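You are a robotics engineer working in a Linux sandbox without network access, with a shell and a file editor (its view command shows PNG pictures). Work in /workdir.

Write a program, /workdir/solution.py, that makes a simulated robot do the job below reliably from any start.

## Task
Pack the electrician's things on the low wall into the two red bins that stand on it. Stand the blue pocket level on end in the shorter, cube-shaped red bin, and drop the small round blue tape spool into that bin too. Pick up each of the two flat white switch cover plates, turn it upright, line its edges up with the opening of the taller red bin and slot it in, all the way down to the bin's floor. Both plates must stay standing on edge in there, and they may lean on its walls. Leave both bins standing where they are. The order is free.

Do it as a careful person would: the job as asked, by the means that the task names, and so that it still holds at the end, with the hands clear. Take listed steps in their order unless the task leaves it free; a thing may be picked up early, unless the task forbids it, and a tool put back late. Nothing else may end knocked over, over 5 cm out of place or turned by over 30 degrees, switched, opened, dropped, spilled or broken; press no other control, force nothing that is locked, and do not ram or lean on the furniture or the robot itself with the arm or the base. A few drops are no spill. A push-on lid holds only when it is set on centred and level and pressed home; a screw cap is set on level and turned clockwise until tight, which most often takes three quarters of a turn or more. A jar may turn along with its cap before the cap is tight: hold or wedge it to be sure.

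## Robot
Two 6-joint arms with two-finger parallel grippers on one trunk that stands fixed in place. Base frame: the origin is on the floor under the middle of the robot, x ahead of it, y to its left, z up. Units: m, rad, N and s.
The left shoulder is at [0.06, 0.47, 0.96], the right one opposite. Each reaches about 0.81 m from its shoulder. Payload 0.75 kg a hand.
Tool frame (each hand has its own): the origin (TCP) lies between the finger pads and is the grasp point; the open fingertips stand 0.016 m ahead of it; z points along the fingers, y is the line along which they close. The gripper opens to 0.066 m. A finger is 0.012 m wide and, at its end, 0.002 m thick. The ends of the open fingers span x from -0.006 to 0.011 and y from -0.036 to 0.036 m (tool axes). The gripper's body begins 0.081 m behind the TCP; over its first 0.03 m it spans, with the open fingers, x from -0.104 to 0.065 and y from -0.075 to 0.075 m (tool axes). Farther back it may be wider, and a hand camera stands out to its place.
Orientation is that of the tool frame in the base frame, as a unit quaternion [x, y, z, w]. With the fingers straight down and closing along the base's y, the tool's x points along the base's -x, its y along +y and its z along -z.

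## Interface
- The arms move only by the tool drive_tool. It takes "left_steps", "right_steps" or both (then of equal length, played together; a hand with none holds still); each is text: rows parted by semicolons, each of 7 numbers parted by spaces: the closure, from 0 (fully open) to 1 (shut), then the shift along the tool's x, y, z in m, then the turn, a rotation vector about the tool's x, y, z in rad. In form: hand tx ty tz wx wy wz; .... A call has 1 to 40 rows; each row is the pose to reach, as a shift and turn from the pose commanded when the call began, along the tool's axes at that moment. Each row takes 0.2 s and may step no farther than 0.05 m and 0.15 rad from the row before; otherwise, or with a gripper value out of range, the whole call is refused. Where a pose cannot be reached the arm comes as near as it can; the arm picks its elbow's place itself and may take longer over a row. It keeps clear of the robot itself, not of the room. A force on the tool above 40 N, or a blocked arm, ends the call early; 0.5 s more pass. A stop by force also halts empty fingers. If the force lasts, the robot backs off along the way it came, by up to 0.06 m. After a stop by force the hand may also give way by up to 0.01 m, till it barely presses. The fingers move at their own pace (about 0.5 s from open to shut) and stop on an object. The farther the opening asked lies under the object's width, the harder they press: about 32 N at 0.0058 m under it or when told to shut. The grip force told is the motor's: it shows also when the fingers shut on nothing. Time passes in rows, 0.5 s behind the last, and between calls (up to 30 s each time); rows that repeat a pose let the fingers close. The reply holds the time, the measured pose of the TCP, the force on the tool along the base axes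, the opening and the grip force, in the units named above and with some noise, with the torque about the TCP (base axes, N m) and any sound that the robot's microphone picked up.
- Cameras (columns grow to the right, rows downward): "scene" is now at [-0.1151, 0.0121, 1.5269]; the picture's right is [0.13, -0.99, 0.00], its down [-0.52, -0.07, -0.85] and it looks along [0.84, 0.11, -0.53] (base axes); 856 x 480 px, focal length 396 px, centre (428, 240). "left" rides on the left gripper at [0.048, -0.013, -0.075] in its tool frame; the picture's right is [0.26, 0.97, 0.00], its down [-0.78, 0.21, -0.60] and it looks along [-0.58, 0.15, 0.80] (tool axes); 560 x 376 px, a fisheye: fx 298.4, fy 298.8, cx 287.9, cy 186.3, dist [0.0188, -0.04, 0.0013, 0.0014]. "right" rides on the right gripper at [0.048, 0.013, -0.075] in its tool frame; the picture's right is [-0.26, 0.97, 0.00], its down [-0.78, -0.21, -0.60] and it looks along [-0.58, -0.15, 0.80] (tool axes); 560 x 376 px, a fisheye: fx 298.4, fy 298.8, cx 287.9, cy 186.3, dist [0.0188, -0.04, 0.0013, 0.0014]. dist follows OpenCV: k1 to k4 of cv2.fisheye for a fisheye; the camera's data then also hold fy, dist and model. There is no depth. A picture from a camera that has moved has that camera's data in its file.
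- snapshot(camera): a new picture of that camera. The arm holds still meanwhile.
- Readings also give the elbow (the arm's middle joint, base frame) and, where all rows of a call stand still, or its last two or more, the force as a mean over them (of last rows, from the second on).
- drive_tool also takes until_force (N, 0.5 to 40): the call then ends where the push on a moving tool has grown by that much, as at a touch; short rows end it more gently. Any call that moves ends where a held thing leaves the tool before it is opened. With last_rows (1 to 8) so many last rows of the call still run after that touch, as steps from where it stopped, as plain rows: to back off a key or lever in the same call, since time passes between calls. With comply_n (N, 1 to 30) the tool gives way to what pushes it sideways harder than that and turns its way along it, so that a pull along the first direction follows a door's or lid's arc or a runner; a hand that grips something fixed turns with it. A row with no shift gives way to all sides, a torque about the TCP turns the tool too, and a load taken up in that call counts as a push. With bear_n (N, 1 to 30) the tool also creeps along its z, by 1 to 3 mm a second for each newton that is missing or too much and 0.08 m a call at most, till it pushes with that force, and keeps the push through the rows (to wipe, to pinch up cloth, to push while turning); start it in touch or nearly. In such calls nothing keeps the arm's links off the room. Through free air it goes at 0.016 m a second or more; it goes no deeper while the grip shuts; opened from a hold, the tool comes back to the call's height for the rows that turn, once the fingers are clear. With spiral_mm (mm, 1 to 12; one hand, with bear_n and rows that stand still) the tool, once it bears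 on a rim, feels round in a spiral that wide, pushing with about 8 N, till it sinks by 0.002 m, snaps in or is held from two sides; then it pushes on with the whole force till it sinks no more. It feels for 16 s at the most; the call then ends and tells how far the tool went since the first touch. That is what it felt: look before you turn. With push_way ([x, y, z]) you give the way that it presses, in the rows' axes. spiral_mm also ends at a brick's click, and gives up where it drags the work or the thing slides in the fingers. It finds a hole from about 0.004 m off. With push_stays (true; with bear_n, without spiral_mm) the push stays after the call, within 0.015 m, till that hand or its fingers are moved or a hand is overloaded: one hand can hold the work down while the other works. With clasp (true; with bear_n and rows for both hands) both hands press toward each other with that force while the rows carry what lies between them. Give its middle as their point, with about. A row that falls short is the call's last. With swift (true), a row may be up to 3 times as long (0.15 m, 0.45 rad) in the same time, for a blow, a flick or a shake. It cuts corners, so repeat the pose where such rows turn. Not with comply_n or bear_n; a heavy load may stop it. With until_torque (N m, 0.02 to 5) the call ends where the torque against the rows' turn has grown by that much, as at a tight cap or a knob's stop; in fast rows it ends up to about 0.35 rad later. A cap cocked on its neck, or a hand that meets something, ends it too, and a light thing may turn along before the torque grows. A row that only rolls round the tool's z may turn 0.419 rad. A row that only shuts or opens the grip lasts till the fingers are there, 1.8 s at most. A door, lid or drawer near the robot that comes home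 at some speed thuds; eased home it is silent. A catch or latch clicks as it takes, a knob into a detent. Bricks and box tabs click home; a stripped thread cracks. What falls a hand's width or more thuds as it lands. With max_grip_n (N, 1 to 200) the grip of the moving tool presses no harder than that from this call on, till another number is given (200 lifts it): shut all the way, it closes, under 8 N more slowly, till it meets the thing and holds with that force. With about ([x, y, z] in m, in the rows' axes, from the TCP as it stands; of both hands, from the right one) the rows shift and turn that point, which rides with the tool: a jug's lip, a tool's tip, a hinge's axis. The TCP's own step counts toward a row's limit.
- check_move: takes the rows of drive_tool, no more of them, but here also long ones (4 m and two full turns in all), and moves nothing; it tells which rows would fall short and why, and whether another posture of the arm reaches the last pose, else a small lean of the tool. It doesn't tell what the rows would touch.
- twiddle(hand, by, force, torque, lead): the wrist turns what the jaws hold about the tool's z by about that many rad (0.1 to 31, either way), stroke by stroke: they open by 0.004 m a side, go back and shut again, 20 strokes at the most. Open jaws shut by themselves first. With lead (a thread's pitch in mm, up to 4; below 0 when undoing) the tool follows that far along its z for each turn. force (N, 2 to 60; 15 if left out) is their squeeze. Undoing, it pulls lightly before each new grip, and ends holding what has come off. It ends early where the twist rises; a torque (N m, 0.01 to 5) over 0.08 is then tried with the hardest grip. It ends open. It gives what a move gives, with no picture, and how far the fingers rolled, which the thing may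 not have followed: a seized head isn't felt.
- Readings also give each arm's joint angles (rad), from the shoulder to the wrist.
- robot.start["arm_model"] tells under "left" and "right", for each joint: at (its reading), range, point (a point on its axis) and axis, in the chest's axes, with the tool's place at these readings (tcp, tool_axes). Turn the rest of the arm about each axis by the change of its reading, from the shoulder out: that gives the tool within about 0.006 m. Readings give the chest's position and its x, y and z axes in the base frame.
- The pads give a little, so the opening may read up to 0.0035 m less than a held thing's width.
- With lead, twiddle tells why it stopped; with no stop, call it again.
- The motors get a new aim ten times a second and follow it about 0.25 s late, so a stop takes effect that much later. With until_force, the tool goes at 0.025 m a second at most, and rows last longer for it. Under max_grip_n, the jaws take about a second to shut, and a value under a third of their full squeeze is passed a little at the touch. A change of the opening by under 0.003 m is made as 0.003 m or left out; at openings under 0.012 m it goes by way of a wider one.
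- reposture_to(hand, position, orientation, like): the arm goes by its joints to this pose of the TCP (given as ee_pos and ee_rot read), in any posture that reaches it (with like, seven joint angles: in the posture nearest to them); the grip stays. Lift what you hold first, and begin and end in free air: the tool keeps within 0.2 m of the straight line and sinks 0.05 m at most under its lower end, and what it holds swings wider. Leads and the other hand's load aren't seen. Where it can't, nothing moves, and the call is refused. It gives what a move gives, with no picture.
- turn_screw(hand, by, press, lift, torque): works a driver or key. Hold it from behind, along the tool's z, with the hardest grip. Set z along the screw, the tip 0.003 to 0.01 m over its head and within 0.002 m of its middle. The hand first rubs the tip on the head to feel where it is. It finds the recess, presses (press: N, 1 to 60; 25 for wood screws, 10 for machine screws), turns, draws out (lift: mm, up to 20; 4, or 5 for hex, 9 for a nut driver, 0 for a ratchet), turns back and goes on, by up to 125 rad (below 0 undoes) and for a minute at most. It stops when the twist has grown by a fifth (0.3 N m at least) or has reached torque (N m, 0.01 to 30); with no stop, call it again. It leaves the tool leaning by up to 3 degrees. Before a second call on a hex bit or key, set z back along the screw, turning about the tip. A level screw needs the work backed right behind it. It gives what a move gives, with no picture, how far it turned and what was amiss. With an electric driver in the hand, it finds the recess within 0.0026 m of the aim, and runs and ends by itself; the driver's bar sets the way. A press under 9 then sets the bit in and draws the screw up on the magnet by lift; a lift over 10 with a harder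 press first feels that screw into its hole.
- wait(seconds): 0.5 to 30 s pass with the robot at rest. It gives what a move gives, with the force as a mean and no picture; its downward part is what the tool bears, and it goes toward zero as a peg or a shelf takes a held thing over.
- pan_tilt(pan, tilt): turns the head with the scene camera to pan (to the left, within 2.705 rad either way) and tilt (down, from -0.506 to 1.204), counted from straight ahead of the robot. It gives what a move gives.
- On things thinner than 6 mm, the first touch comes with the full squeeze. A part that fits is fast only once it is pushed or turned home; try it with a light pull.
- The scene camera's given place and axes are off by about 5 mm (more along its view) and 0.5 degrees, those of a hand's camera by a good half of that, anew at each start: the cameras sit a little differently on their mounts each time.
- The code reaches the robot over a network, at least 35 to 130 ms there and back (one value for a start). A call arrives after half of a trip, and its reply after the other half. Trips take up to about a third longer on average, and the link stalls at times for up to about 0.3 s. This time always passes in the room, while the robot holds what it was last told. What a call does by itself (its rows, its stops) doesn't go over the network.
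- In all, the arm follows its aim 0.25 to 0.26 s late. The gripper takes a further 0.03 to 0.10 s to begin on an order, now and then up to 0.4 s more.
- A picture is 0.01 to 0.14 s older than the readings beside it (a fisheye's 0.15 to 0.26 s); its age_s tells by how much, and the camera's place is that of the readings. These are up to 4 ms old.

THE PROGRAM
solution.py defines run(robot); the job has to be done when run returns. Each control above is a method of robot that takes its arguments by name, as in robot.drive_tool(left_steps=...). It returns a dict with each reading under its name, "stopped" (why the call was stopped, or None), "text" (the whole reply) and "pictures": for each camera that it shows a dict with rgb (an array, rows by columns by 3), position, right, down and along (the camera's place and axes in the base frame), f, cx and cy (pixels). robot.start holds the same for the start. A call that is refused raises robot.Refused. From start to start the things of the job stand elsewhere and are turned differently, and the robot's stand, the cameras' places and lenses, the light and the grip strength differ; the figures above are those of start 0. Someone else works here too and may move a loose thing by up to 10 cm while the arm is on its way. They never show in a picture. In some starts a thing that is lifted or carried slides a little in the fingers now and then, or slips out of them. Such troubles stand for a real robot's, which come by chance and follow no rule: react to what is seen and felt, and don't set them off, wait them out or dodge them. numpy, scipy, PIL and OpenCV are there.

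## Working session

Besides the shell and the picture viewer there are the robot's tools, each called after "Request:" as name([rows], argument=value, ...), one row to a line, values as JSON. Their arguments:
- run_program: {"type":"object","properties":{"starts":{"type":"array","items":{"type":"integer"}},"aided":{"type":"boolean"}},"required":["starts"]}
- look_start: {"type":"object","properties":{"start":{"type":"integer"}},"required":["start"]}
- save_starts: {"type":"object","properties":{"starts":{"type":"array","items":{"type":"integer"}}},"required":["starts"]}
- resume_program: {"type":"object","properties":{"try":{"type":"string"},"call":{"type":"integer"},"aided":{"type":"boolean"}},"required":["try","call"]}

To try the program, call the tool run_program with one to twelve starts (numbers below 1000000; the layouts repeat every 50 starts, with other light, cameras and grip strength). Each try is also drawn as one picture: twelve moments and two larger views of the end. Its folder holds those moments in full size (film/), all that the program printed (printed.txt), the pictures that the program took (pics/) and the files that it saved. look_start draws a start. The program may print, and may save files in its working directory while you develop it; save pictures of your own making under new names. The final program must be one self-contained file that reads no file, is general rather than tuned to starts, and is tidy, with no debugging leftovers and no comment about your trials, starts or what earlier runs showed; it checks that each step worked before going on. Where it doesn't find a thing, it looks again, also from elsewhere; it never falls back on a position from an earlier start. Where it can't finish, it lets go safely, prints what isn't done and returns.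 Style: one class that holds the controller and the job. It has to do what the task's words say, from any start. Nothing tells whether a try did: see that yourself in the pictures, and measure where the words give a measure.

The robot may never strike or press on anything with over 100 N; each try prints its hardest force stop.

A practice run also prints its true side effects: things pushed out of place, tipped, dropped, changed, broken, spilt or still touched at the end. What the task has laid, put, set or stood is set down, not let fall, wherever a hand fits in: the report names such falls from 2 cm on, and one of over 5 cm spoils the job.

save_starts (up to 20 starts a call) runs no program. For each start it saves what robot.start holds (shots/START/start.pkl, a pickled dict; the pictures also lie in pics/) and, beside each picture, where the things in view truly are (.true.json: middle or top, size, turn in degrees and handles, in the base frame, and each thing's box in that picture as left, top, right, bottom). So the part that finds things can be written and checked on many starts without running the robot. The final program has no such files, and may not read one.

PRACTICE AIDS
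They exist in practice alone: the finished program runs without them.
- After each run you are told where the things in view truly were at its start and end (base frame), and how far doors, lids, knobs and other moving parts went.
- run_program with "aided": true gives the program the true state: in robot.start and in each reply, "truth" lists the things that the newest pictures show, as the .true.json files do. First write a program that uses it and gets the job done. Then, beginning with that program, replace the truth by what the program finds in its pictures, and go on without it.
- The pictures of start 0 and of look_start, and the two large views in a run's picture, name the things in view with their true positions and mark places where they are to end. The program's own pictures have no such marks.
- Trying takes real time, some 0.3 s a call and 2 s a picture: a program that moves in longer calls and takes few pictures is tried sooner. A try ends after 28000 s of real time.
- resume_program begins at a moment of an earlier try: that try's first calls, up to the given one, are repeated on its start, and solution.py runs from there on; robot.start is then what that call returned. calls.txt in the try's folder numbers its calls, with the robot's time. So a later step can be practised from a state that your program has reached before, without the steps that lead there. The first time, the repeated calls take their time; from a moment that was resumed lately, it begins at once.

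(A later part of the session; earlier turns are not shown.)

```bash
cd /workdir/dev; sed -n 280,365p p2_ctrl.py
```

```text
            return [(0.02 * up + 0.04 * back, via) for back, up, via in moved if via is not None]

        @lru_cache(maxsize=None)
        def stretch(a, b):
            a, b = np.array(a), np.array(b)
            count = math.ceil(np.abs(b - a) @ [0.6, 0.6, 0.5, 0.2, 0.3, 0.12] / 0.04) + 2
            return min(room_at(q) for q in np.linspace(a, b, count))

        def rate(vias, _):
            stops = [tuple(q) for q in (start, *vias, goal)]
            return Record(stops=[*vias, goal], clearance=min(map(stretch, stops, stops[1:])))

        first, middle, last = detours(start), detours((start + goal) / 2), detours(goal)
        candidates = [(0, [])] + [(cost, [via]) for cost, via in first + middle + last]
        candidates += [(a + b, [one, two]) for (a, one), (b, two) in itertools.product(first, last)]
        if load and np.abs(goal - start).max() > 0.25:
            candidates = [(cost + 0.012, vias) for cost, vias in candidates] + self.hops(hand, start, goal, load.pose[:3, 3])
        enough = min(0.035, room_at(start), room_at(goal))
        best = best_of(candidates, rate, enough, min(0.012, enough - 0.004))
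        if not best:
            raise Setback(f"no clear way for the {hand} arm")
        return best.stops

    def travel(self, hand, q):
        for stop in self.route(hand, self.arms[hand].goal, q):
            self.swing(hand, stop)

    def parking(self, hand):
        y = self.arms[hand].shoulder[1]
        return self.postures(hand, frame((0.27, y + math.copysign(0.08, y), 1.16)) @ pointing(0, 0))[0]

    # ------------------------------------------------------------ the filter

    def put(self, thing, pose, spread, holder=None):
        """Starts a thing's estimate afresh, in the base frame or in that of the hand that holds it."""
        thing.pose, thing.holder = pose, holder
        self.covariance[thing.slot] = self.covariance[:, thing.slot] = 0
        self.blur(thing.slot, spread)

    def blur(self, slot, spread):
        self.covariance[slot, slot] += np.diag(np.square(spread))

    def doubt(self, thing, shift, turn):
        """Allows that a thing on the wall has slid and turned."""
        self.blur(thing.slot, [shift, shift, 0, 0, 0, turn])

    @staticmethod
    def corrected(thing, state):
        """A thing's pose with its part of a state; held things turn about the grip."""
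        error = state[thing.slot]
        pivot = np.zeros(3) if thing.holder else thing.pose[:3, 3]
        return frame(pivot + error[:3], error[3:]) @ frame(-pivot) @ thing.pose

    def poses_in(self, view, state):
        """The camera's pose and the things' poses that a state stands for."""
        tools = {hand: self.tool_at(hand, view.joints[hand], state) for hand in HANDS}
        mount = state[self.MOUNT[view.camera]]
        camera = tools.get(view.camera, np.eye(4)) @ view.mount @ frame(mount[:3], mount[3:])
        return [camera] + [tools.get(thing.holder, np.eye(4)) @ self.corrected(thing, state)
                           for thing in self.things.values() if thing.pose is not None]

    def take(self, camera):
        """A new picture, in colours set by the wall's wood, with the robot's own parts masked."""
        self.order("wait", seconds=0.5)
        picture = self.order("snapshot", camera=camera)["pictures"][camera]
        told = frame(picture["position"])
        told[:3, :3] = Rotation.from_matrix(np.array([picture[k] for k in ("right", "down", "along")]).T).as_matrix()
        joints = {hand: self.joints(hand) for hand in HANDS}
        lens = Record(focal=np.array([picture["f"], picture.get("fy", picture["f"])]),
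                      centre=np.array([picture["cx"], picture["cy"]]) - 0.5, dist=picture.get("dist"))
        mount = told if camera == "scene" else inverse(self.links(camera, joints[camera])[2]) @ told
        view = Record(camera=camera, lens=lens, mount=mount, joints=joints, image=picture["rgb"].astype(np.float32))
        pose = self.poses_in(view, self.state)[0]
        height, width = view.image.shape[:2]
        grid = np.dstack(np.meshgrid(np.arange(1.5, width, 4), np.arange(1.5, height, 4)))
        rays = rays_of(lens, pose, grid.reshape(-1, 2))
        covered = np.zeros(len(rays), bool)
        for hand in HANDS:
            upper, fore, tool = self.links(hand, joints[hand] + self.state[self.JOINTS[hand]])
            parts = [placed(fingers_model(round(self.reading[f"{hand}_finger_gap"] * 1000)), tool)]
            if hand != camera:
                parts += [placed(palm_model(hand), tool), placed(LINK, fore), placed(LINK, upper)]
            covered |= np.isfinite(first_hit(joined(parts), pose[:3, 3], rays, 0.003 if hand == camera else 0.005))
        if lens.dist is not None:
            covered |= rays @ pose[:3, 2] < math.cos(1.0)
        view.free = cv2.resize(1 - covered.reshape(grid.shape[:2]).astype(np.float32), (width, height))
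```

```bash
cd /workdir/dev; cat p3_job.py
```

```text
    # ------------------------------------------------------------ planning

    def passage(self, hand, poses, gap, obstacles, needed, **notes):
        """Rates a path of the hand by its clearance and by the strain of the arm."""
        if not all(self.postures(hand, pose) for pose in poses):
            return None
        space = room(hand_model(hand, round(gap * 1000)), poses[::-1], obstacles, needed)
        entry = space > needed and self.entry(hand, poses)
        return entry and Record(hand=hand, poses=poses, gap=gap, clearance=space, q=entry.q, cost=entry.cost, **notes)

    def viewpoint(self, hand, target, slant, distance, swerve=0):
        """A posture whose camera looks down at a point from about that slant and distance."""
        obstacles, heading = self.obstacles(), heading_of(target - self.arms[hand].shoulder)
        model = hand_model(hand, round(FULL_GAP * 1000))

        def rate(choice, needed):
            turned, slanted, roll, away = choice
            pose = (frame(target) @ pointing(heading + turned * DEG, slanted * DEG, roll * DEG)
                    @ frame(-Z * away, Y * 25 * DEG) @ frame(-CAMERA))
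            entry = self.entry(hand, [pose])
            return entry and Record(q=entry.q, cost=entry.cost, clearance=room(model, [pose], obstacles, limit=0.05))

        best = best_of(choices(costs((swerve - 25, swerve, swerve + 25), 0.0002, swerve),
                               costs(range(slant, slant + 50, 8), 0.0005, slant),
                               costs((0, -90, 90, -150, 150), 0.00001),
                               costs((distance - 0.03, distance, distance + 0.04), 0.1, distance)), rate, 0.05, 0.02)
        if not best:
            raise Setback(f"the {hand} hand finds no place to look from")
        return best.q

    def toward(self, hand, pose):
        """The level direction from a shoulder to a pose."""
        return unit((pose[:3, 3] - self.arms[hand].shoulder) * [1, 1, 0])

    def stand_off(self, hand, pose, shift):
        """A shifted tool pose that leans toward the robot as far as the arm's reach needs."""
        back, arm = np.cross(self.toward(hand, pose), Z), self.arms[hand]
        for lean in range(0, 21, 4):
            moved = frame(pose[:3, 3] + shift, back * lean * DEG) @ frame(-pose[:3, 3]) @ pose
            if np.linalg.norm(moved[:3, 3] - moved[:3, 2] * arm.palm - arm.shoulder) < 0.965 * (arm.upper + arm.fore):
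                break
        return moved

    def plan_standing(self, hand, grip):
        """How to lower the level, held like this, into a far corner of the cube bin."""
        obstacles, (length, width, thick) = self.obstacles(self.level), self.level.model.size
        floor = self.cube.pose @ frame(Z * (BIN_FLOOR - self.cube.model.size[2] / 2))
        half = self.cube.model.size[0] / 2 - 0.005 - BIN_WALL - 0.005
        corners = {corner: 0.004 * (1 - unit(floor[:3, :2] @ corner) @ self.toward(hand, self.cube.pose))
                   for corner in itertools.product((-1, 1), repeat=2)}

        def rate(choice, needed):
            corner, turn = choice
            foot = np.abs(spin(Z, turn * DEG)[:2, :2]) @ [width / 2, thick / 2]
            stand = frame((*(corner * (half - foot)), length / 2 + BIN_FLOOR - self.cube.model.size[2] / 2)) @ hanging(turn * DEG)
            path = [frame(Z * height) @ stand for height in (0.11, 0.07, 0.03, 0)]
            poses = [self.cube.pose @ pose @ inverse(grip) for pose in path]
            return self.passage(hand, poses + [poses[-1] @ frame(-Z * 0.06)], width + 0.02, obstacles, needed, path=path)

        return best_of(choices(corners, {turn: 0.003 * (turn % 90 > 0) for turn in range(0, 360, 30)}), rate, 0.012, 0.003)

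    def plan_level(self, hand):
        """A grip across the level, toward the end that will be its top."""
        obstacles = self.obstacles(self.level, wall=False)
        wall = placed(WALL, frame(-Z * 0.008) @ self.wall.pose)
        obstacles, standing = joined([obstacles, wall]), {}

        def rate(choice, needed):
            end, cant, up, tilt, roll = choice
            hold = frame((-up, 0, 0.0002 * abs(cant) - 0.003)) @ pointing(0, tilt * DEG, roll * DEG) @ frame(-FINGERTIP)
            canted = spin(Z, end * DEG) @ spin(X, cant * DEG)
            grasp = self.level.pose @ canted @ hold
            pick = self.passage(hand, [self.stand_off(hand, grasp, -0.06 * grasp[:3, 2]), grasp], FULL_GAP, obstacles,
                                needed, end=spin(Z, end * DEG), hold=spin(X, cant * DEG) @ hold)
            if pick and choice[2:] not in standing:
                standing[choice[2:]] = self.plan_standing(hand, inverse(hold))
            if pick and standing[choice[2:]]:
                pick.cost += 0.012 - standing[choice[2:]].score
                return pick
            return None

        return best_of(choices({0: 0, 180: 0}, costs((0, -6, 6, -12, 12), 0.0003),
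                               costs((0.015, 0.025, 0.035, 0.045, 0.06), 0.1, 0.025),
                               costs((0, 15, 30, 45), 0.00005, 30), {0: 0, 180: 0.003}), rate, 0.012, 0.003)

    def plan_spool(self, hand, lying, least=0.003):
        """A grip across the middle of the spool's upper flange, with the spool lying at a pose."""
        wall = placed(WALL, frame(-Z * 0.009) @ self.wall.pose)
        obstacles = joined([self.obstacles(self.spool, wall=False), wall])
        heading = heading_of(lying[:3, 3] - self.arms[hand].shoulder)

        def rate(choice, needed):
            swerve, tilt = choice
            grasp = (frame(lying[:3, 3] - Z * 0.001, Z * (heading + swerve * DEG))
                     @ frame(X * 0.007 * math.tan(tilt * DEG)) @ pointing(0, tilt * DEG) @ frame(-FINGERTIP))
            return self.passage(hand, [self.stand_off(hand, grasp, -0.05 * grasp[:3, 2]), grasp], FULL_GAP, obstacles, needed,
                                end=np.eye(4), hold=inverse(lying) @ grasp)

        return best_of(choices(costs(range(-75, 76, 15), 0.00003), costs((0, 10, 20, 30, 38, 45), 0.00008, 10)),
                       rate, 0.01, least)

    def plan_relay(self, hand):
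        """How to set the spool down where the other hand can take it."""
        wall, grip = placed(WALL, frame(-Z * 0.009) @ self.wall.pose), self.spool.pose
        obstacles, now = joined([self.obstacles(wall=False), wall]), self.place(self.spool)
        level = frame(turn=np.cross(now[:3, 2], Z)) @ frame(turn=turn_of(now))

        def rate(choice, needed):
            inset, along, swerve = choice
            lying = frame((self.wall.pose[0, 3] + inset, along, WALL_TOP + self.spool.model.size[2] / 2), Z * swerve * DEG) @ level
            poses = [self.stand_off(hand, lying @ inverse(grip), Z * 0.04), lying @ inverse(grip)]
            plan = self.passage(hand, poses, FULL_GAP, obstacles, needed, path=[inverse(self.wall.pose) @ pose @ grip for pose in poses])
            pickup = plan and self.plan_spool(HANDS[hand == "left"], frame(lying[:3, 3]), needed)
            if pickup:
                plan.clearance = min(plan.clearance, pickup.clearance, room(self.spool.model.body, [lying], obstacles))
                plan.cost += pickup.cost
                return plan
            return None

        return best_of(choices(costs((0.04, 0.055), 0.05, 0.055), costs(np.arange(-0.04, 0.13, 0.02), 0.01, 0.06),
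                               costs(range(-45, 46, 15), 0.00002)), rate, 0.008, 0.003)

    def plan_drop(self, hand):
        """How to bring the spool as far down into the cube bin as the fingers fit, beside the level."""
        obstacles, grip = self.obstacles(), self.spool.pose
        held_tilt = math.acos(min(1.0, abs(grip[2, 2]))) / DEG
        rim = self.cube.pose[:3, 3] + Z * self.cube.model.size[2] / 2
        away = unit((rim - self.level.pose[:3, 3]) * [1, 1, 0]) if self.level.packed else np.zeros(3)
        heading = heading_of(self.toward(hand, self.cube.pose))

        def rate(choice, needed):
            swerve, tilt, aside, depth = choice
            spot = rim + away * aside - Z * depth
            turn = pointing(heading + swerve * DEG, tilt * DEG)
            poses = [frame(spot + Z * up - turn[:3, :3] @ grip[:3, 3]) @ turn for up in (depth + 0.035, 0.015, 0)]
            plan = self.passage(hand, poses, 0.06, obstacles, needed, path=[inverse(self.cube.pose) @ pose @ grip for pose in poses])
            if plan:
                fall = [frame(spot), frame((*spot[:2], WALL_TOP + 0.03))]
                plan.clearance = min(plan.clearance, room(self.spool.model.body, fall, obstacles) + 0.002)
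            return plan

        return best_of(choices(costs(range(-60, 61, 15), 0.00001), costs((0, 10, 20, 30, 40), 0.00004, held_tilt),
                               costs((0.004, 0.009, 0.014, 0.019), 0.05, 0.014),
                               costs((0.03, 0.022, 0.014, 0.006, -0.002, -0.012), 0.15, 0.03)), rate, 0.006, 0.002)

    @staticmethod
    def plate_hold(angle):
        """The tool on a plate's end, turned by an angle in its plane, with the camera looking along the plate."""
        tip = (0.015 - MODELS["plate"].size[0] / 2, min(0.024, 0.00055 * angle), 0)
        return frame(tip) @ pointing(angle * DEG, math.pi / 2, math.pi / 2) @ frame(-FINGERTIP)

    def slotted(self, turn, aside, lean, height=0.0, along=0.0):
        """A plate on edge in the tall bin, in the bin's frame: turned, set aside, leaning and raised."""
        foot = frame(Z * (BIN_FLOOR - self.tall.model.size[2] / 2), Z * turn) @ frame((along, aside, 0), -X * lean)
        return foot @ frame(Z * (height + MODELS["plate"].size[0] / 2)) @ hanging(0)

    def plan_slotting(self, hand, plate, holds):
        """How to lower a plate into the tall bin, for the best of some holds (each with its cost).

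        The plate is let go leaning to one side, so that it comes to rest on that wall and leaves
        room for the other. Its foot would skid if it stood far from that wall, or a little askew:
        so it goes in square to the wall or, where the arm can't do that, across a corner.
        On the way in it may lean toward the robot, as far as the reach needs.
        """
        tall, length = self.tall, plate.model.size[0]
        depth = tall.model.size[2] - BIN_FLOOR
        back = tall.pose[:3, :3].T @ np.cross(self.toward(hand, tall.pose), Z)
        obstacles, walls = self.obstacles(plate), placed(tall.model.body, tall.pose)
        others = [placed(other.model.body, other.pose) for other in self.plates if other.packed]

        def tipped(stand, height, tip):
            pose = frame(Z * 0.035 * math.sin(tip)) @ self.slotted(*stand, height)
            pivot = carried(pose, X * (length - np.clip(depth - height, 0, length)) / 2)
            return frame(pivot, back * tip) @ frame(-pivot) @ pose

        def plate_room(poses, needed):
            poses = [tall.pose @ pose for pose in poses]
            return min([room(plate.model.body, poses, walls, needed)]
                       + [room(plate.model.body, poses, other, needed - 0.003) + 0.003 for other in others])

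        def way_in(hold, stand, drop, tip, needed):
            heights = [depth + 0.014, *np.linspace(depth - 0.012, drop, 5)]
            path = [tipped(stand, height, tip * DEG * min(1.0, (height - drop) / (depth - drop)) ** 1.7) for height in heights]
            plan = self.passage(hand, [tall.pose @ pose @ hold for pose in path], 0.013, obstacles, needed,
                                path=path, hold=hold, stand=stand, choice=(np.round(stand, 3), drop, tip))
            if plan:
                plan.clearance = min(plan.clearance, plate_room(path[:-1], needed))
                plan.cost += tip * 0.00003
            return plan

        @lru_cache(maxsize=None)
        def foot_room(stand):
            return plate_room([self.slotted(*stand, 0.009)], -1)

        def rate(choice, needed):
            (turn, aside, side), k, lean, drop = choice
            hold, plans = holds[k][1], []
            stands = [(turn, aside - side * step, side * lean * DEG) for step in ((0,) if others else (0.009, 0))]
            for stand in stands:
                last = tall.pose @ self.slotted(*stand, drop) @ hold
                space = foot_room(stand) > needed and self.postures(hand, last) and room(hand_model(hand, 13), [last], obstacles)
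                if not space or space <= needed:
                    return None
            for stand in stands:
                plans.append(best_of([(tip * 0.00003, tip) for tip in (0, 8, 16, 24, 32)],
                                     partial(way_in, hold, stand, drop), 0.005, needed))
                if not plans[-1]:
                    return None
            plans[-1].clearance = min([plan.clearance for plan in plans] + [foot_room(stand) for stand in stands])
            return plans[-1]

        asides = {0.004: 0.0003, 0.002: 0, 0: 0.0008, -0.002: 0.003}
        if others:
            asides = {aside: -0.2 * aside + 0.5 * max(0, -0.011 - aside) for aside in np.arange(-0.03, 0.013, 0.002)}
        places = {}
        for end, skew, side, aside in itertools.product((0, 180), (0, -45, 45, -53, 53), (-1, 1), asides):
            turn = (end + skew) * DEG
            if foot_room((turn, side * aside, side * 5 * DEG)) > 0.0015:
                across = (tall.pose @ spin(Z, turn))[:3, 1]
                crosses = any(abs(across @ other.pose[:3, 1]) > 0.3 for other in self.plates if other.packed)
                places[turn, side * aside, side] = asides[aside] + 0.007 * (crosses if others else skew != 0)
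        return best_of(choices(places, {k: cost for k, (cost, _) in enumerate(holds)}, costs((5, 8, 12, 16), 0.0001, 8),
                               {0.001: 0, 0.006: 0.0004, 0.011: 0.001, 0.016: 0.002, 0.023: 0.005, 0.03: 0.007, 0.038: 0.01}),
                       rate, 0.005, 0.0015)

    def plan_pickup(self, hand, plate, lying, hold, needed=0.004):
        """How to pinch a plate, lying at a pose, by an end that stands out over the wall's edge."""
        obstacles, plans = self.obstacles(plate), []
        for end in (spin(Z, 0), spin(Z, math.pi), spin(X, math.pi), spin(Y, math.pi)):
            grasp = frame(Z * 0.001) @ lying @ end @ hold
            if grasp[0, 2] > 0.4 and grasp[0, 3] < self.wall.pose[0, 3]:
                before = grasp @ frame(-Z * 0.045)
                plans.append(self.passage(hand, [frame(Z * 0.04) @ before, before, grasp], 0.036, obstacles, needed,
                                          end=end, hold=hold))
        return max(filter(None, plans), key=lambda plan: min(plan.clearance, 0.008) - plan.cost, default=None)

    def plan_stroke(self, hand, plate, start, finish, needed=0.002):
        """How to set both fingertips on a plate to slide it from one pose to another."""
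        obstacles, turn = self.obstacles(plate, wall=False), apart(start, finish)[1]
        half = plate.model.size / 2

        def rate(choice, needed):
            skew, gap, along, flip, tilt = choice
            touch = frame((along, 0, half[2]), Z * (skew + flip) * DEG)
            if np.any(np.abs(carried(touch, np.outer((-gap / 2, gap / 2), Y))[:, :2]) > half[:2] - 0.009):
                return None
            hold = touch @ pointing(0, tilt * DEG) @ frame(-FINGERTIP - X * 0.005 * (tilt > 0))
            poses = [between(start, finish, share) @ hold for share in (0, 0.5, 1)]
            above = [self.stand_off(hand, pose, Z * 0.04) for pose in poses[::2]]
            return self.passage(hand, [above[0], *poses, above[1]], gap, obstacles, needed, hold=hold)

        return best_of(choices(costs((90, 70, 110, 50, 130, 25, 155, 0), 0.00002, 90), {FULL_GAP: 0, 0.044: 0.001 + 0.004 * turn},
                               costs((0, -0.012, 0.012, -0.025, 0.025), 0.1), {0: 0, 180: 0},
                               costs((0, 15, 30, 42), 0.00005)), rate, 0.01, needed)

    def plan_sliding(self, hand, plate, hold):
        """The first of the strokes that bring a plate to where it can be pinched."""
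        obstacles, start = self.obstacles(plate, wall=False), plate.pose
        yaw, (x, y, z) = heading_of(start[:3, 0]), start[:3, 3]
        cramped = min(0.0, clearance(placed(plate.model.body, start), obstacles) - 0.005)

        @lru_cache(maxsize=None)
        def pickup(inset, shift, heading):
            return self.plan_pickup(hand, plate, frame((self.wall.pose[0, 3] + inset, y + shift, z), Z * heading * DEG), hold)

        @lru_cache(maxsize=None)
        def stroke(a, b):
            return self.plan_stroke(hand, plate, frame((*a[:2], z), Z * a[2]), frame((*b[:2], z), Z * b[2]))

        def rate(choice, needed):
            inset, shift, heading, way, shift_first = choice
            turn = wrapped(heading * DEG - yaw, math.pi)
            turn -= way * math.copysign(math.pi, turn)
            goal = np.array([self.wall.pose[0, 3] + inset, y + shift, yaw + turn])
            stops = [np.array([x, y, yaw])] + [np.array([(x + goal[0]) / 2, y + shift, yaw])] * shift_first
            stops += list(np.linspace(stops[-1], goal, math.ceil(abs(turn) / (42 * DEG) + 1e-6) + 1)[1:])
            poses = [frame((*stop[:2], z), Z * stop[2]) for stop in stops]
            plan = pickup(inset, shift, heading)
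            if not plan or plan.clearance <= needed:
                return None
            sweep = room(plate.model.body, subdivided(poses, 0.012, 0.15)[1:], obstacles, limit=0.01)
            space = min(plan.clearance, 0.0075 + (sweep - cramped / 2) / 2)
            strokes = []
            for a, b in zip(stops, stops[1:]):
                strokes.append(space > needed and stroke(tuple(a.round(4)), tuple(b.round(4))))
                if not strokes[-1]:
                    return None
                space = min(space, strokes[-1].clearance)
            return Record(**{**vars(strokes[0]), "clearance": space, "cost": plan.cost}, finish=poses[1])

        candidates = choices({0.026: 0, 0.022: 0.0007, 0.018: 0.002}, costs((0, -0.008, 0.008, -0.016, 0.016, -0.03, 0.03, -0.05, 0.05), 0.03),
                             {heading: 0 for heading in range(-50, 51, 10)}, {0: 0, 1: 0}, {0: 0, 1: 0.001})
        turns = {(heading, way): abs(way * math.pi - abs(wrapped(heading * DEG - yaw, math.pi)))
                 for heading in range(-50, 51, 10) for way in (0, 1)}
        return best_of([(cost + 0.0015 * turns[choice[2:4]], choice) for cost, choice in candidates], rate, 0.01, 0.003)
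```

```bash
cd /workdir/dev; cat p4_exec.py
```

```text
    # ------------------------------------------------------------ keeping track of things

    def park(self, hand):
        if np.abs(self.parking(hand) - self.arms[hand].goal).max() > 0.2:
            self.travel(hand, self.parking(hand))

    def loose(self):
        return [thing for thing in self.things.values() if thing.model and not thing.holder and not thing.packed]

    def survey(self):
        """Finds the things that aren't where they were thought to be: with the head, then with the hands."""
        missing, bins = self.loose(), [(vessel, vessel.missed_at if vessel.pose is None else vessel.pose)
                                       for vessel in (self.cube, self.tall)]
        for pan, tilt in ((0, 0.75), (0.35, 0.85), (-0.35, 0.85), (0, 0.6)):
            self.order("pan_tilt", pan=pan, tilt=tilt)
            view = self.take("scene")
            if self.wall.pose is None:
                self.find_wall(view)
            report = self.fit(view).report
            missing = self.find(view, [thing for thing in missing if thing.pose is None
                                       or report[thing.name].shown > 12 and report[thing.name].worst < 0.4])
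            if all(thing.searches > 1 for thing in missing):
                break
        if pan:
            self.order("pan_tilt", pan=0, tilt=0.75)
        self.fence_off()
        for hand in HANDS:
            self.search(hand, [thing for thing in missing if thing.pose is None and thing.searches < 2])
        for vessel, before in bins:
            self.carry_contents(vessel, before)
        for thing in self.loose():
            if thing.pose is None:
                thing.searches += 1
            elif thing.missed_at is not None and apart(thing.pose, thing.missed_at)[0] < 0.008:
                thing.least -= 0.15
            thing.missed_at = None
        self.fence_off()

    def search(self, hand, missing):
        """Looks along the wall for things with a hand's camera."""
        if not missing or self.held(hand):
            return
        for share in (0.9, 0.5, 0.1):
            spot = carried(self.wall.pose, np.array([WALL_WIDTH / 2, share * self.arms[hand].shoulder[1], 0]))
            with suppress(Setback):
                self.travel(hand, self.viewpoint(hand, spot, 15, 0.33))
                missing = self.find(self.take(hand), missing)
            if not missing:
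                break
        self.park(hand)

    def carry_contents(self, vessel, before):
        """What is packed goes along with a bin that has been found anew."""
        if before is None or vessel.pose is None:
            return
        period = math.pi if vessel is self.tall else math.pi / 2
        turn = heading_of(vessel.pose[:3, 0]) - heading_of(before[:3, 0])
        vessel.pose = vessel.pose @ spin(Z, wrapped(turn, period) - turn)
        for thing in self.plates if vessel is self.tall else [self.level]:
            if thing.packed:
                self.stow(thing, thing.inside)

    def stow(self, thing, inside):
        """Notes where a thing stands in its bin."""
        thing.packed, thing.inside = True, inside
        self.put(thing, self.bin_for(thing).pose @ inside, [0] * 6)

    def bin_for(self, thing):
        return self.cube if thing.model.colour == "blue" else self.tall

    def play(self, thing):
        """How far a thing may have shifted and turned unnoticed: in the fingers, or on the wall."""
        if thing.holder:
            return [0.005, 0.0007, 0.005, 1 * DEG, 6 * DEG, 1 * DEG]
        return [0.007, 0.007, 0, 0, 0, 5 * DEG]

    def reconsider(self, view, thing, seen):
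        """Starts a thing afresh if it fits the picture clearly better nearby; tells whether it does."""
        pose, covariance = thing.pose, self.covariance.copy()
        guesses = [pose]
        if thing.holder:
            guesses += [pose @ frame(X * shift) for shift in (-0.015, 0.015, -0.035, 0.035)]
            guesses += [spin(Y, angle * DEG) @ pose for angle in (-15, 15, -32, 32)]
        best = self.choose(view, thing, guesses, self.play(thing))
        if best.worst > 0.65 and best.match * best.shown > 1.15 * seen.match * seen.shown:
            return True
        thing.pose, self.covariance = pose, covariance
        return False

    def confirm(self, camera, *things, trusting=False):
        """Looks, and makes sure that the things are about where they are thought to be."""
        view = self.take(camera)
        for thing in things:
            if thing.holder and not self.gripping(thing.holder):
                raise Setback(f"the {thing.name} has slipped out of the fingers")
            if thing.holder:
                self.blur(thing.slot, np.multiply(self.play(thing), 0.2))
        report = self.fit(view).report
        for thing in things:
            seen = report[thing.name]
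            if seen.shown < 13 or seen.worst > thing.least or thing.holder and (trusting or thing is self.spool):
                continue
            if not self.reconsider(view, thing, seen) and not thing.holder:
                thing.missed_at, thing.pose = thing.pose, None
                raise Setback(f"the {thing.name} isn't where it was")
        return self.absorb(view)

    def gripping(self, hand):
        return self.reading[f"{hand}_finger_gap"] > 0.002

    def peer(self, hand, vessel):
        """Looks into a bin from above; gives the picture with a grid of rays through the opening."""
        self.set_gap(hand, FULL_GAP)
        self.travel(hand, self.viewpoint(hand, vessel.pose[:3, 3] + Z * 0.04, 0, 0.18))
        view = self.confirm(hand, vessel)
        camera, steps = self.poses_in(view, self.state)[0], np.linspace(-0.46, 0.46, 80)
        spots = carried(vessel.pose, np.array(list(itertools.product(steps, steps, [0.5]))) * vessel.model.size)
        pixels = project(view.lens, camera, spots).reshape(len(steps), len(steps), 2)
        return Record(view=view, eye=camera[:3, 3], rays=unit(spots - camera[:3, 3]),
                      free=sampled(view.free, pixels) > 0.99, rgb=sampled(cv2.blur(view.image, (2, 2)), pixels))

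    def calibrate(self, hand, *things):
        """Looks at things from two sides, which tells how far the arm is off its readings."""
        if self.arms[hand].calibrated:
            return
        middle = np.mean([thing.pose[:3, 3] for thing in things], axis=0)
        self.travel(hand, self.viewpoint(hand, middle, 30, 0.28, -10))
        self.look(hand)
        self.travel(hand, self.viewpoint(hand, middle, 5, 0.24, 15))
        view = self.take(hand)
        if any(thing is self.tall for thing in things):
            self.choose(view, self.tall, [self.tall.pose, self.tall.pose @ spin(Z, math.pi / 2)], self.play(self.tall))
        self.absorb(view)
        self.arms[hand].calibrated = True

    def take_turn(self, hand):
        """Gets the other arm out of the way."""
        self.park(HANDS[hand == "left"])

    # ------------------------------------------------------------ picking up and setting down

    def arrive(self, hand, make_plan, *things):
        """Goes to the start of a plan, and plans again till a look from there bears the plan out."""
        for _ in range(4):
            plan = make_plan()
            if not plan:
                raise Setback(f"the {hand} hand finds no way to reach the {things[0].name}")
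            before = [thing.pose for thing in things]
            if not self.held(hand) and self.arms[hand].gap != plan.gap:
                self.set_gap(hand, plan.gap)
            self.travel(hand, plan.q)
            self.confirm(hand, *things)
            changes = np.array([apart(pose, thing.pose) for pose, thing in zip(before, things)])
            if np.all(changes < (0.005, 4 * DEG)):
                plan.relative = [inverse(before[0]) @ pose for pose in plan.poses]
                return plan
        raise Setback(f"the {things[0].name} doesn't stay put")

    def back_out(self, hand):
        way_out, self.arms[hand].way_out = self.arms[hand].way_out, []
        if way_out:
            self.follow(hand, way_out)

    def pick(self, hand, thing, make_plan):
        """Takes hold of a thing by a plan, looking on the way in, and lifts it."""
        plan = self.arrive(hand, make_plan, thing)
        *approach, grasp = plan.relative
        camera = "scene" if thing.model is MODELS["plate"] else hand
        self.arms[hand].way_out = plan.poses[-2::-1]
        for stops, speed in (([*approach, between(approach[-1], grasp, 0.55)], 0.08), ([grasp], 0.04)):
            before = thing.pose
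            self.follow(hand, [thing.pose @ stop for stop in stops], speed)
            self.confirm(camera, thing)
            if apart(before, thing.pose)[0] > 0.005:
                raise Setback(f"the {thing.name} has shifted")
        self.settle(hand, 0.003)
        for force in thing.model.squeezes:
            self.set_gap(hand, 0, max_grip_n=force)
        if not thing.model.grips[0] < self.reading[f"{hand}_finger_gap"] < thing.model.grips[1]:
            self.set_gap(hand, plan.gap)
            raise Setback(f"the fingers didn't close on the {thing.name}")
        thing.lay_at = thing.pose @ plan.end
        self.put(thing, self.seated(thing, inverse(self.tool(hand)) @ thing.lay_at),
                 [0.002, 0.0005, 0.002, 1 * DEG, 3 * DEG, 1 * DEG], hand)
        self.arms[hand].way_out = []
        self.follow(hand, [self.stand_off(hand, self.tool(hand), Z * 0.035)], 0.05)
        self.confirm(camera, thing)

    def seated(self, thing, pose):
        """A thing's pose in the hand once the fingers have squared it and centred it."""
        faces = pose[:3, 2 if thing.model is MODELS["plate"] else 1]
        if thing is self.spool:
            faces = unit(Y - pose[1, 2] * pose[:3, 2])
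        squared = frame(turn=np.cross(faces * np.sign(faces[1]), Y)) @ pose
        return frame(-Y * squared[1, 3]) @ squared

    def lower(self, hand, target, path, looks=(), feel=0.0):
        """Takes the load along a path in a target's frame, looking before some of its stops.

        With feel it goes up to that much further, till the arm falls behind its aim because
        the load stands. An arm that falls behind well before the end has met something.
        """
        load, arm = self.held(hand), self.arms[hand]
        if feel:
            path = path[:-1] + [frame(Z * height) @ path[-1] for height in np.arange(0.012, -feel - 0.001, -0.004)]
        for k, stop in enumerate(path):
            if k in looks:
                self.confirm(hand, target, load, trusting=True)
            arm.way_out.insert(0, self.tool_at(hand, arm.goal))
            goal = target.pose @ stop @ inverse(load.pose)
            self.follow(hand, [goal], 0.05)
            behind = self.tool(hand)[2, 3] - goal[2, 3]
            left = behind + stop[2, 3] - path[-1][2, 3] - feel
            if behind > 0.007:
                self.follow(hand, [frame(Z * (behind - 0.003)) @ goal], 0.05)
                if left > 0.025:
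                    raise Setback(f"the {load.name} has met something on its way down")
            if behind > 0.0038 and left < 0.025:
                return

    def release(self, hand, gap):
        """Opens the fingers; the load is then a thing of the room again."""
        load = self.held(hand)
        pose = self.place(load)
        self.set_gap(hand, gap)
        self.put(load, pose, [0.003] * 3 + [2 * DEG] * 3)
        return load

    def put_in(self, hand, plan, looks, feel=0.0):
        """Lowers the load into a bin and lets go. One that slips out on the way down is looked for in the bin, too."""
        try:
            self.lower(hand, self.bin_for(self.held(hand)), plan.path, looks, feel)
        except Setback:
            if self.gripping(hand):
                raise
        self.stow(self.release(hand, plan.gap), plan.path[-1])

    def put_back(self, hand):
        """Sets a load that can't be packed down where it was picked up."""
        load = self.held(hand)
        down = load.lay_at @ inverse(load.pose)
        poses = [self.stand_off(hand, down, Z * 0.04), down]
        entry = self.entry(hand, poses)
        if not entry:
            raise Setback(f"no way found to put the {load.name} back")
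        self.travel(hand, entry.q)
        self.lower(hand, self.wall, [inverse(self.wall.pose) @ pose @ load.pose for pose in poses])
        self.release(hand, min(FULL_GAP, self.reading[f"{hand}_finger_gap"] + 0.025))
        self.arms[hand].way_out = [self.stand_off(hand, down, -0.045 * down[:3, 2])]
        self.back_out(hand)

    # ------------------------------------------------------------ the level and the spool

    def pack_level(self):
        hand, level, cube = "left", self.level, self.cube
        self.take_turn(hand)
        if not level.packed:
            self.calibrate(hand, level, cube)
            if not level.holder:
                self.pick(hand, level, lambda: self.plan_level(hand))
            plan = self.arrive(hand, lambda: self.plan_standing(hand, level.pose), cube, level)
            self.confirm("scene", level)
            self.put_in(hand, plan, (2, 3), feel=0.008)
            self.arms[hand].way_out = [self.stand_off(hand, self.tool(hand), -0.06 * self.tool(hand)[:3, 2])]
            self.back_out(hand)
        self.find_standing(self.peer(hand, cube).view)

    def find_standing(self, view):
        """Makes sure that the level is in the cube bin, and finds out how it stands there."""
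        level, cube, spread = self.level, self.cube, [0.003, 0.003, 0.001] + [3 * DEG] * 3
        stood, length = cube.pose @ level.inside, level.model.size[0]
        if self.choose(view, level, [stood], spread).match < 0.5:
            foot = np.array([*carried(stood, X * length / 2)[:2], WALL_TOP + BIN_FLOOR])
            guesses = [stood]
            for heading, roll in itertools.product(np.arange(0, 360, 20) * DEG, (0, math.pi / 2)):
                way, spot = cube.pose[:3, :2].T @ spin(Z, heading)[:3, 0], carried(inverse(cube.pose), foot)[:2]
                reach = np.min((cube.model.size[:2] / 2 - 0.016 - spot * np.sign(way)) / (np.abs(way) + 1e-6))
                guesses.append(frame(foot, Z * heading) @ spin(Y, math.atan2(reach, cube.model.size[2]))
                               @ frame(Z * length / 2) @ hanging(roll))
            if self.choose(view, level, guesses, spread).match < 0.4:
                level.packed, level.pose = False, None
                raise Setback("the level isn't seen in the cube bin")
        level.inside = inverse(cube.pose) @ level.pose

    def relay_spool(self):
        """The right hand moves the spool to where the left one reaches it."""
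        hand, spool = "right", self.spool
        self.take_turn(hand)
        self.calibrate(hand, *[thing for thing in (self.tall, spool) if thing.pose is not None and not thing.holder])
        if not spool.holder:
            self.pick(hand, spool, lambda: self.plan_spool(hand, spool.pose))
        plan = self.arrive(hand, lambda: self.plan_relay(hand), spool)
        self.lower(hand, self.wall, plan.path)
        self.release(hand, FULL_GAP)
        self.put(spool, frame((*spool.pose[:2, 3], WALL_TOP + spool.model.size[2] / 2)), self.play(spool))
        self.back_out(hand)
        self.confirm(hand, spool)

    def pack_spool(self):
        hand, spool, cube = "left", self.spool, self.cube
        if spool.holder == "right" or not (spool.holder or spool.packed or self.plan_spool(hand, spool.pose)):
            self.relay_spool()
        self.take_turn(hand)
        if not spool.packed:
            self.calibrate(hand, cube)
            if not spool.holder:
                self.pick(hand, spool, lambda: self.plan_spool(hand, spool.pose))
            self.put_in(hand, self.arrive(hand, lambda: self.plan_drop(hand), cube, spool), (2,))
            spool.pose = None
            self.back_out(hand)
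        inside = self.peer(hand, cube)
        if self.level.packed:
            self.find_standing(inside.view)
            beside = np.isinf(first_hit(placed(self.level.model.body, self.level.pose), inside.eye, inside.rays, 0.004))
            inside.free &= beside.reshape(inside.free.shape)
        if np.mean(inside.free & (tinge("blue", cv2.blur(inside.rgb, (3, 3))) > 0)) < 0.012:
            spool.packed = False
            raise Setback("the spool isn't seen in the cube bin")

    # ------------------------------------------------------------ the plates

    def stroke(self, hand, plate, hold):
        """Slides a plate under two fingertips, one stroke of the way to where it can be pinched."""
        plan = self.arrive(hand, lambda: self.plan_sliding(hand, plate, hold), plate)
        self.arms[hand].way_out = plan.poses[:1]
        self.follow(hand, [frame(Z * 0.008) @ plate.pose @ plan.hold])
        self.confirm(hand, plate)
        self.follow(hand, [frame(-Z * 0.004) @ plate.pose @ plan.hold], 0.025)
        self.confirm(hand, plate)
        start, grip = plate.pose, inverse(plate.pose) @ self.tool(hand)
        grip = frame((*grip[:2, 3], plan.hold[2, 3] - 0.004)) @ frame(turn=turn_of(grip))
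        self.arms[hand].way_out = [self.stand_off(hand, plan.finish @ grip, Z * 0.044)]
        self.follow(hand, [between(start, plan.finish, share) @ grip for share in np.linspace(0, 1, 6)[1:]], 0.05)
        self.back_out(hand)
        view = self.take(hand)
        guesses = [frame(plan.finish[:3, 3], turn_of(between(start, plan.finish, share))) for share in (1, 0.8, 0.55)]
        if self.choose(view, plate, guesses + [start], self.play(plate)).worst < 0.5:
            plate.pose = None
            raise Setback(f"the {plate.name} didn't slide as planned")
        self.absorb(view)

    def fetch_plate(self, hand, plate):
        """Slides a plate's end out over the wall's edge and pinches it there."""
        slotting = self.plan_slotting(hand, plate, [(angle * 0.00002, self.plate_hold(angle)) for angle in range(0, 76, 15)])
        if not slotting:
            raise Setback(f"no way found to slot the {plate.name} in")
        for _ in range(8):
            if self.plan_pickup(hand, plate, plate.pose, slotting.hold):
                return self.pick(hand, plate, lambda: self.plan_pickup(hand, plate, plate.pose, slotting.hold, 0.002))
            self.stroke(hand, plate, slotting.hold)
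        raise Setback(f"the {plate.name} doesn't get to the wall's edge")

    def pack_plate(self, plate):
        hand, tall = "right", self.tall
        self.take_turn(hand)
        if not plate.packed:
            self.calibrate(hand, tall, plate)
            if not plate.holder:
                self.fetch_plate(hand, plate)
            plan = self.arrive(hand, lambda: self.plan_slotting(hand, plate, [(0, inverse(plate.pose))]), tall, plate)
            self.confirm("scene", plate)
            self.put_in(hand, plan, (2, 4))
            plate.stand = plan.stand
            above = self.stand_off(hand, self.tool(hand), Z * 0.055)
            self.arms[hand].way_out = [above, self.stand_off(hand, above, Z * 0.01 - 0.04 * self.toward(hand, above))]
            self.back_out(hand)
        self.find_slotted(self.peer(hand, tall), plate)

    def find_slotted(self, inside, plate):
        """Makes sure that a plate is in the tall bin, and finds out how it has come to rest."""
        tall, half, (turn, aside, lean) = self.tall, plate.model.size / 2, plate.stand
        others = [other for other in self.plates if other.packed and other is not plate]
        walls = first_hit(placed(tall.model.body, tall.pose), inside.eye, inside.rays)

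        def detail(picture):
            fine = (cv2.GaussianBlur(picture, None, 0.8) - cv2.GaussianBlur(picture, None, 4)) * inside.free
            return unit(fine.ravel())

        def drawn(pose):
            """How far the rays run to a plate, and its shade there: fading downward, with a dark slot."""
            hit = first_hit(placed(plate.model.body, pose), inside.eye, inside.rays)
            spots = carried(inverse(pose), inside.eye + np.minimum(hit, 1)[:, None] * inside.rays)
            slot = np.all(np.abs(spots[:, :2]) < (0.008, 0.004), axis=1) & (not others)
            return hit, (0.62 - 7 * spots[:, 0] - 1.3 * slot) * (hit < walls)

        def resting(turn, foot, side):
            axes = np.abs(spin(Z, turn)[:2, :2]) + 1e-6
            top = np.min((tall.model.size[:2] / 2 - BIN_WALL - axes[:, 0] * half[1]) / axes[:, 1]) - half[2] * (1.5 + 2 * len(others))
            return self.slotted(turn, foot, abs(side) * math.asin((side * top - foot) / (2 * half[0])))

        def score(turn, foot, side):
            found = []
            for more, shift in itertools.product((-3 * DEG, 0, 3 * DEG), (-0.004, 0, 0.004)):
                hits, shades = map(np.array, zip(drawn(tall.pose @ resting(turn + more, foot + shift, side)), *behind))
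                shade = np.take_along_axis(shades, hits.argmin(0)[None], 0)
                found.append(seen @ detail(shade.reshape(inside.free.shape)))
            return max(found)

        seen, behind = detail(np.sqrt(inside.rgb[..., 1])), [drawn(other.pose) for other in others]
        square, side = round(turn / math.pi) * math.pi, int(np.sign(lean))
        outcomes = {(square, -0.031 * way, way): 0.04 for way in (-1, 1)}
        for angle, foot, way in itertools.product((turn, square), aside + np.array([0, -0.012, 0.012]), (-1, 0, 1)):
            outcomes[angle, foot, way] = 0.03 * (angle != turn) + 0.05 * (foot != aside) + 0.04 * (way != side)
        scores = {outcome: score(*outcome) for outcome in outcomes}
        best = max(outcomes, key=lambda outcome: scores[outcome] - outcomes[outcome])
        self.note = scores[best], best
        if scores[best] < 0.2:
            plate.packed, plate.pose = False, None
            raise Setback(f"the {plate.name} isn't seen in the tall bin")
        self.stow(plate, resting(*best))

    # ------------------------------------------------------------ the job

    def prepare(self):
        for hand in HANDS:
            self.swing(hand, self.parking(hand))
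            self.sight_fingers(hand)

    def recover(self):
        """Gets the hands out of tight places and finds out where the things are."""
        for hand in HANDS:
            load = self.held(hand)
            if load and not self.gripping(hand):
                load.pose = load.holder = None
            self.back_out(hand)
            if not self.held(hand):
                if self.arms[hand].gap == 0:
                    self.set_gap(hand, FULL_GAP)
                self.park(hand)
        self.survey()

    def persist(self, step, tries):
        """Tries a step till it works, looking at everything afresh after each setback."""
        for _ in range(tries):
            try:
                if self.upset:
                    self.recover()
                self.upset = False
                return step()
            except (Setback, self.robot.Refused) as setback:
                print(f"Setback: {setback}")
                self.upset = True
        return None

    def pack(self, thing):
        for needed in (self.bin_for(thing), thing):
            if needed.pose is None and not needed.packed:
                raise Setback(f"the {needed.name} isn't found")
        if thing is self.level:
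            self.pack_level()
        elif thing is self.spool:
            self.pack_spool()
        else:
            self.pack_plate(thing)
        thing.done = True

    def empty_hands(self):
        for hand in HANDS:
            if self.held(hand):
                self.put_back(hand)

    def clear_hands(self):
        self.empty_hands()
        for hand in HANDS:
            self.park(hand)

    def work(self):
        self.persist(self.prepare, 3)
        self.upset = True
        for _ in range(2):
            self.persist(lambda: None, 2)
            plates = sorted(self.plates, key=lambda plate: 0 if plate.pose is None else -1 - plate.pose[1, 3])
            for thing in (self.level, self.spool, *plates):
                if not thing.done:
                    self.persist(partial(self.pack, thing), 4)
                    self.persist(self.empty_hands, 3)
        self.persist(self.clear_hands, 3)
        for thing in (self.level, self.spool, *self.plates):
            if not (thing.done and thing.packed):
                print(f"Not done: the {thing.name} isn't packed.")
            elif thing.pose is not None and abs(thing.pose[2, 0]) < math.cos(30 * DEG):
                print(f"The {thing.name} is in its bin, but has come to lean by over 30 degrees.")
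```

```bash
cd /workdir/dev; cat devtools.py harness.py x4.py p5_run.py; ls ../runs
```

```text
# ======== development harness ========
import pickle, time, traceback
def overlay(P,view,report,S=1.5):
    im=np.clip(view.image*(1.25 if view.camera=='scene' else 1),0,255).astype(np.uint8)
    im[view.free<.99]=im[view.free<.99]*np.array([.8,.8,.8])+np.array([0,0,40])
    if view.camera=='scene': S=S*1.5
    im=cv2.resize(im,None,fx=S,fy=S,interpolation=cv2.INTER_CUBIC)
    for n,r in report.items():
        for u in r.pixels: cv2.circle(im,tuple(int(v) for v in np.round(((u+.5)*S-.5))),1,(0,255,0),-1)
        for u in r.found: cv2.circle(im,tuple(int(v) for v in np.round(((u+.5)*S-.5))),0,(255,0,255),-1)
    if view.camera=='scene': im=im[int(im.shape[0]*.15):int(im.shape[0]*.65),int(im.shape[1]*.15):int(im.shape[1]*.85)]
    return np.ascontiguousarray(im[...,::-1])
TRUE_NAME={'tall bin':'tall parts bin','cube bin':'parts bin','level':'pocket level','spool':'thread tape spool','first plate':'switch cover plate','second plate':'switch cover plate'}
def compare(P,truth):
    out=[]
    for n,t in P.things.items():
        if n=='wall' or t.pose is None: continue
        T=P.place(t); c=[k for k in truth if k['name']==TRUE_NAME[n] and 'centre' in k]
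        if not c: continue
        k=min(c,key=lambda k:np.linalg.norm(k['centre']-T[:3,3])); d=(T[:3,3]-k['centre'])*1e3
        if np.linalg.norm(d)>100 and 'plate' in n and len(c)<2: continue
        yaw=0 if n=='spool' else math.degrees(wrapped(heading_of(T[:3,0])-k['yaw']*DEG,math.pi/2 if n=='cube bin' else math.pi))
        out.append((n,d,yaw,k,t))
    return out

VERBOSE=False
class Dev(Packer):
    def __init__(s,robot):
        super().__init__(robot); s.log=[]; s.n=0; s.calls=0; s.truth=None; s.t0=time.time(); s.views=[]
    def order(s,control,**a):
        r=super().order(control,**a); s.calls+=1
        if 'truth' in r and control=='snapshot': s.truth=r['truth']
        if control!='snapshot':
            s.log.append(dict(n=s.calls,control=control,args=a,reply={k:v for k,v in r.items() if k not in('pictures','truth')},
              goal={h:s.arms[h].goal.copy() for h in HANDS},ways={h:s.arms[h].ways.copy() for h in HANDS},trim={h:s.arms[h].trim.copy() for h in HANDS},held={h:bool(s.held(h)) for h in HANDS}))
            if r.get('stopped'): print('   STOP',s.calls,r['stopped'])
            if 'sound' in r.get('text','').lower() or 'thud' in r.get('text',''): print('   SOUND',s.calls,[l for l in r['text'].split('\n') if 'sound' in l.lower() or 'thud' in l])
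        return r
    def take(s,camera):
        import copy
        v=super().take(camera); s.n+=1; v.n=s.n; v.truth=s.truth
        s.views.append(dict(n=s.n,view=Record(**{**v.__dict__,'image':v.image.astype(np.float16),'free':v.free.astype(np.float16)}),state=s.state.copy(),cov=s.covariance.copy(),things={k:(None if t.pose is None else t.pose.copy(),t.holder) for k,t in s.things.items()},reading={k:v for k,v in s.reading.items() if k not in('pictures','truth')}))
        return v
    def fit(s,view,only=None):
        r=super().fit(view,only); s.last=r; return r
    def absorb(s,view):
        super().absorb(view); r=s.last
        cv2.imwrite('v%02d_%s.jpg'%(view.n,view.camera),overlay(s,view,r.report,1.3),[1,88])
        tr=view.truth if isinstance(view.truth,list) else (view.truth or {}).get('things',[]) if view.truth else []
        cmp={n:(d,y) for n,d,y,k,t in compare(s,tr)}
        if any(p.packed and p.pose is None for p in s.plates) or s.spool.packed and s.spool.pose is None and view.camera=='left': print('   TRUTH',[(k['name'][:12],k['centre'],k.get('yaw')) for k in tr if 'centre' in k and k['name'] in TRUE_NAME.values()])
        print(' v%02d c%d %s sur %.0f'%(view.n,s.calls,view.camera,r.surprise),' '.join('%s %.2f/%d%s;'%(n[:4],q.worst,q.shown,' (%.0f,%.0f,%.0f,%.0f°)'%(*cmp[n][0],cmp[n][1]) if n in cmp else '') for n,q in r.report.items() if q.shown>3))
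        return view
    def follow(s,h,poses,speed=.08):
        super().follow(h,poses,speed)
        if VERBOSE: s.err(h,'c%d'%s.calls)
    def reconsider(s,v,t,m):
        p=t.pose; r=super().reconsider(v,t,m)
        print('   RECONSIDER v%d'%v.n,t.name,'%.2f/%.2f/%d'%(m.match,m.worst,m.shown),r,'moved %.0f mm %.0f°'%(apart(p,t.pose)[0]*1e3,apart(p,t.pose)[1]/DEG))
        return r
    def route(s,h,a,b):
        r=super().route(h,a,b)
        if s.held(h): print('   ROUTE',[tuple(int(x) for x in carried(s.tool_at(h,q),s.held(h).pose[:3,3])*1e3) for q in [a]+r])
        return r
    def release(s,h,g):
        s.err(h,'release'); return super().release(h,g)
    def set_gap(s,h,g):
        super().set_gap(h,g); print('   c%d gap %.3f -> %.4f'%(s.calls,g,s.reading[h+'_finger_gap']))
    def arrive(s,h,mk,*th):
        def m():
            t=time.time(); p=mk(); print('  PLAN',th[0].name,'%.1fs'%(time.time()-t),p and ('cl %.4f'%p.clearance,np.round(p.q,2),getattr(p,'choice',''))); return p
        return super().arrive(h,m,*th)
    def err(s,h,tag=''):
        a=s.tool(h); b=s.tool_at(h,s.arms[h].goal)
        print('   %s %s at %s err %s %.1f° F %s gap %.4f'%(tag,h,np.round(a[:3,3],4),np.round((a-b)[:3,3]*1e3,1),apart(a,b)[1]/DEG,s.reading[h+'_contact_force'],s.reading[h+'_finger_gap']))
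    def dump(s):
        pickle.dump(dict(log=s.log,views=s.views,start={k:v for k,v in s.robot.start.items() if k not in('pictures','truth')}),open('log.pkl','wb'))
        print('calls',s.calls,'pictures',s.n,'real %.0f s'%(time.time()-s.t0),'sim',s.reading['time_s'],'offsets',np.round(s.state[18:30]/DEG,1))

def run(robot):
    P=Dev(robot)
    try: experiment(P)
    except Exception: print(traceback.format_exc())
    P.dump(); print('.'*1500)
def experiment(P): P.work()


def run(robot):
    Packer(robot).work()
002_start1
004_start0
005_start0
005_start3
006_start0
007_start0
008_start0
008_start3
009_start0
010_start14
011_start14
012_start2
013_start2
014_start0
014_start1
014_start14
014_start3
015_start0
015_start1
015_start14
015_start3
015_start4
015_start5
016_start1
017_start1
018_start1
019_start5
```

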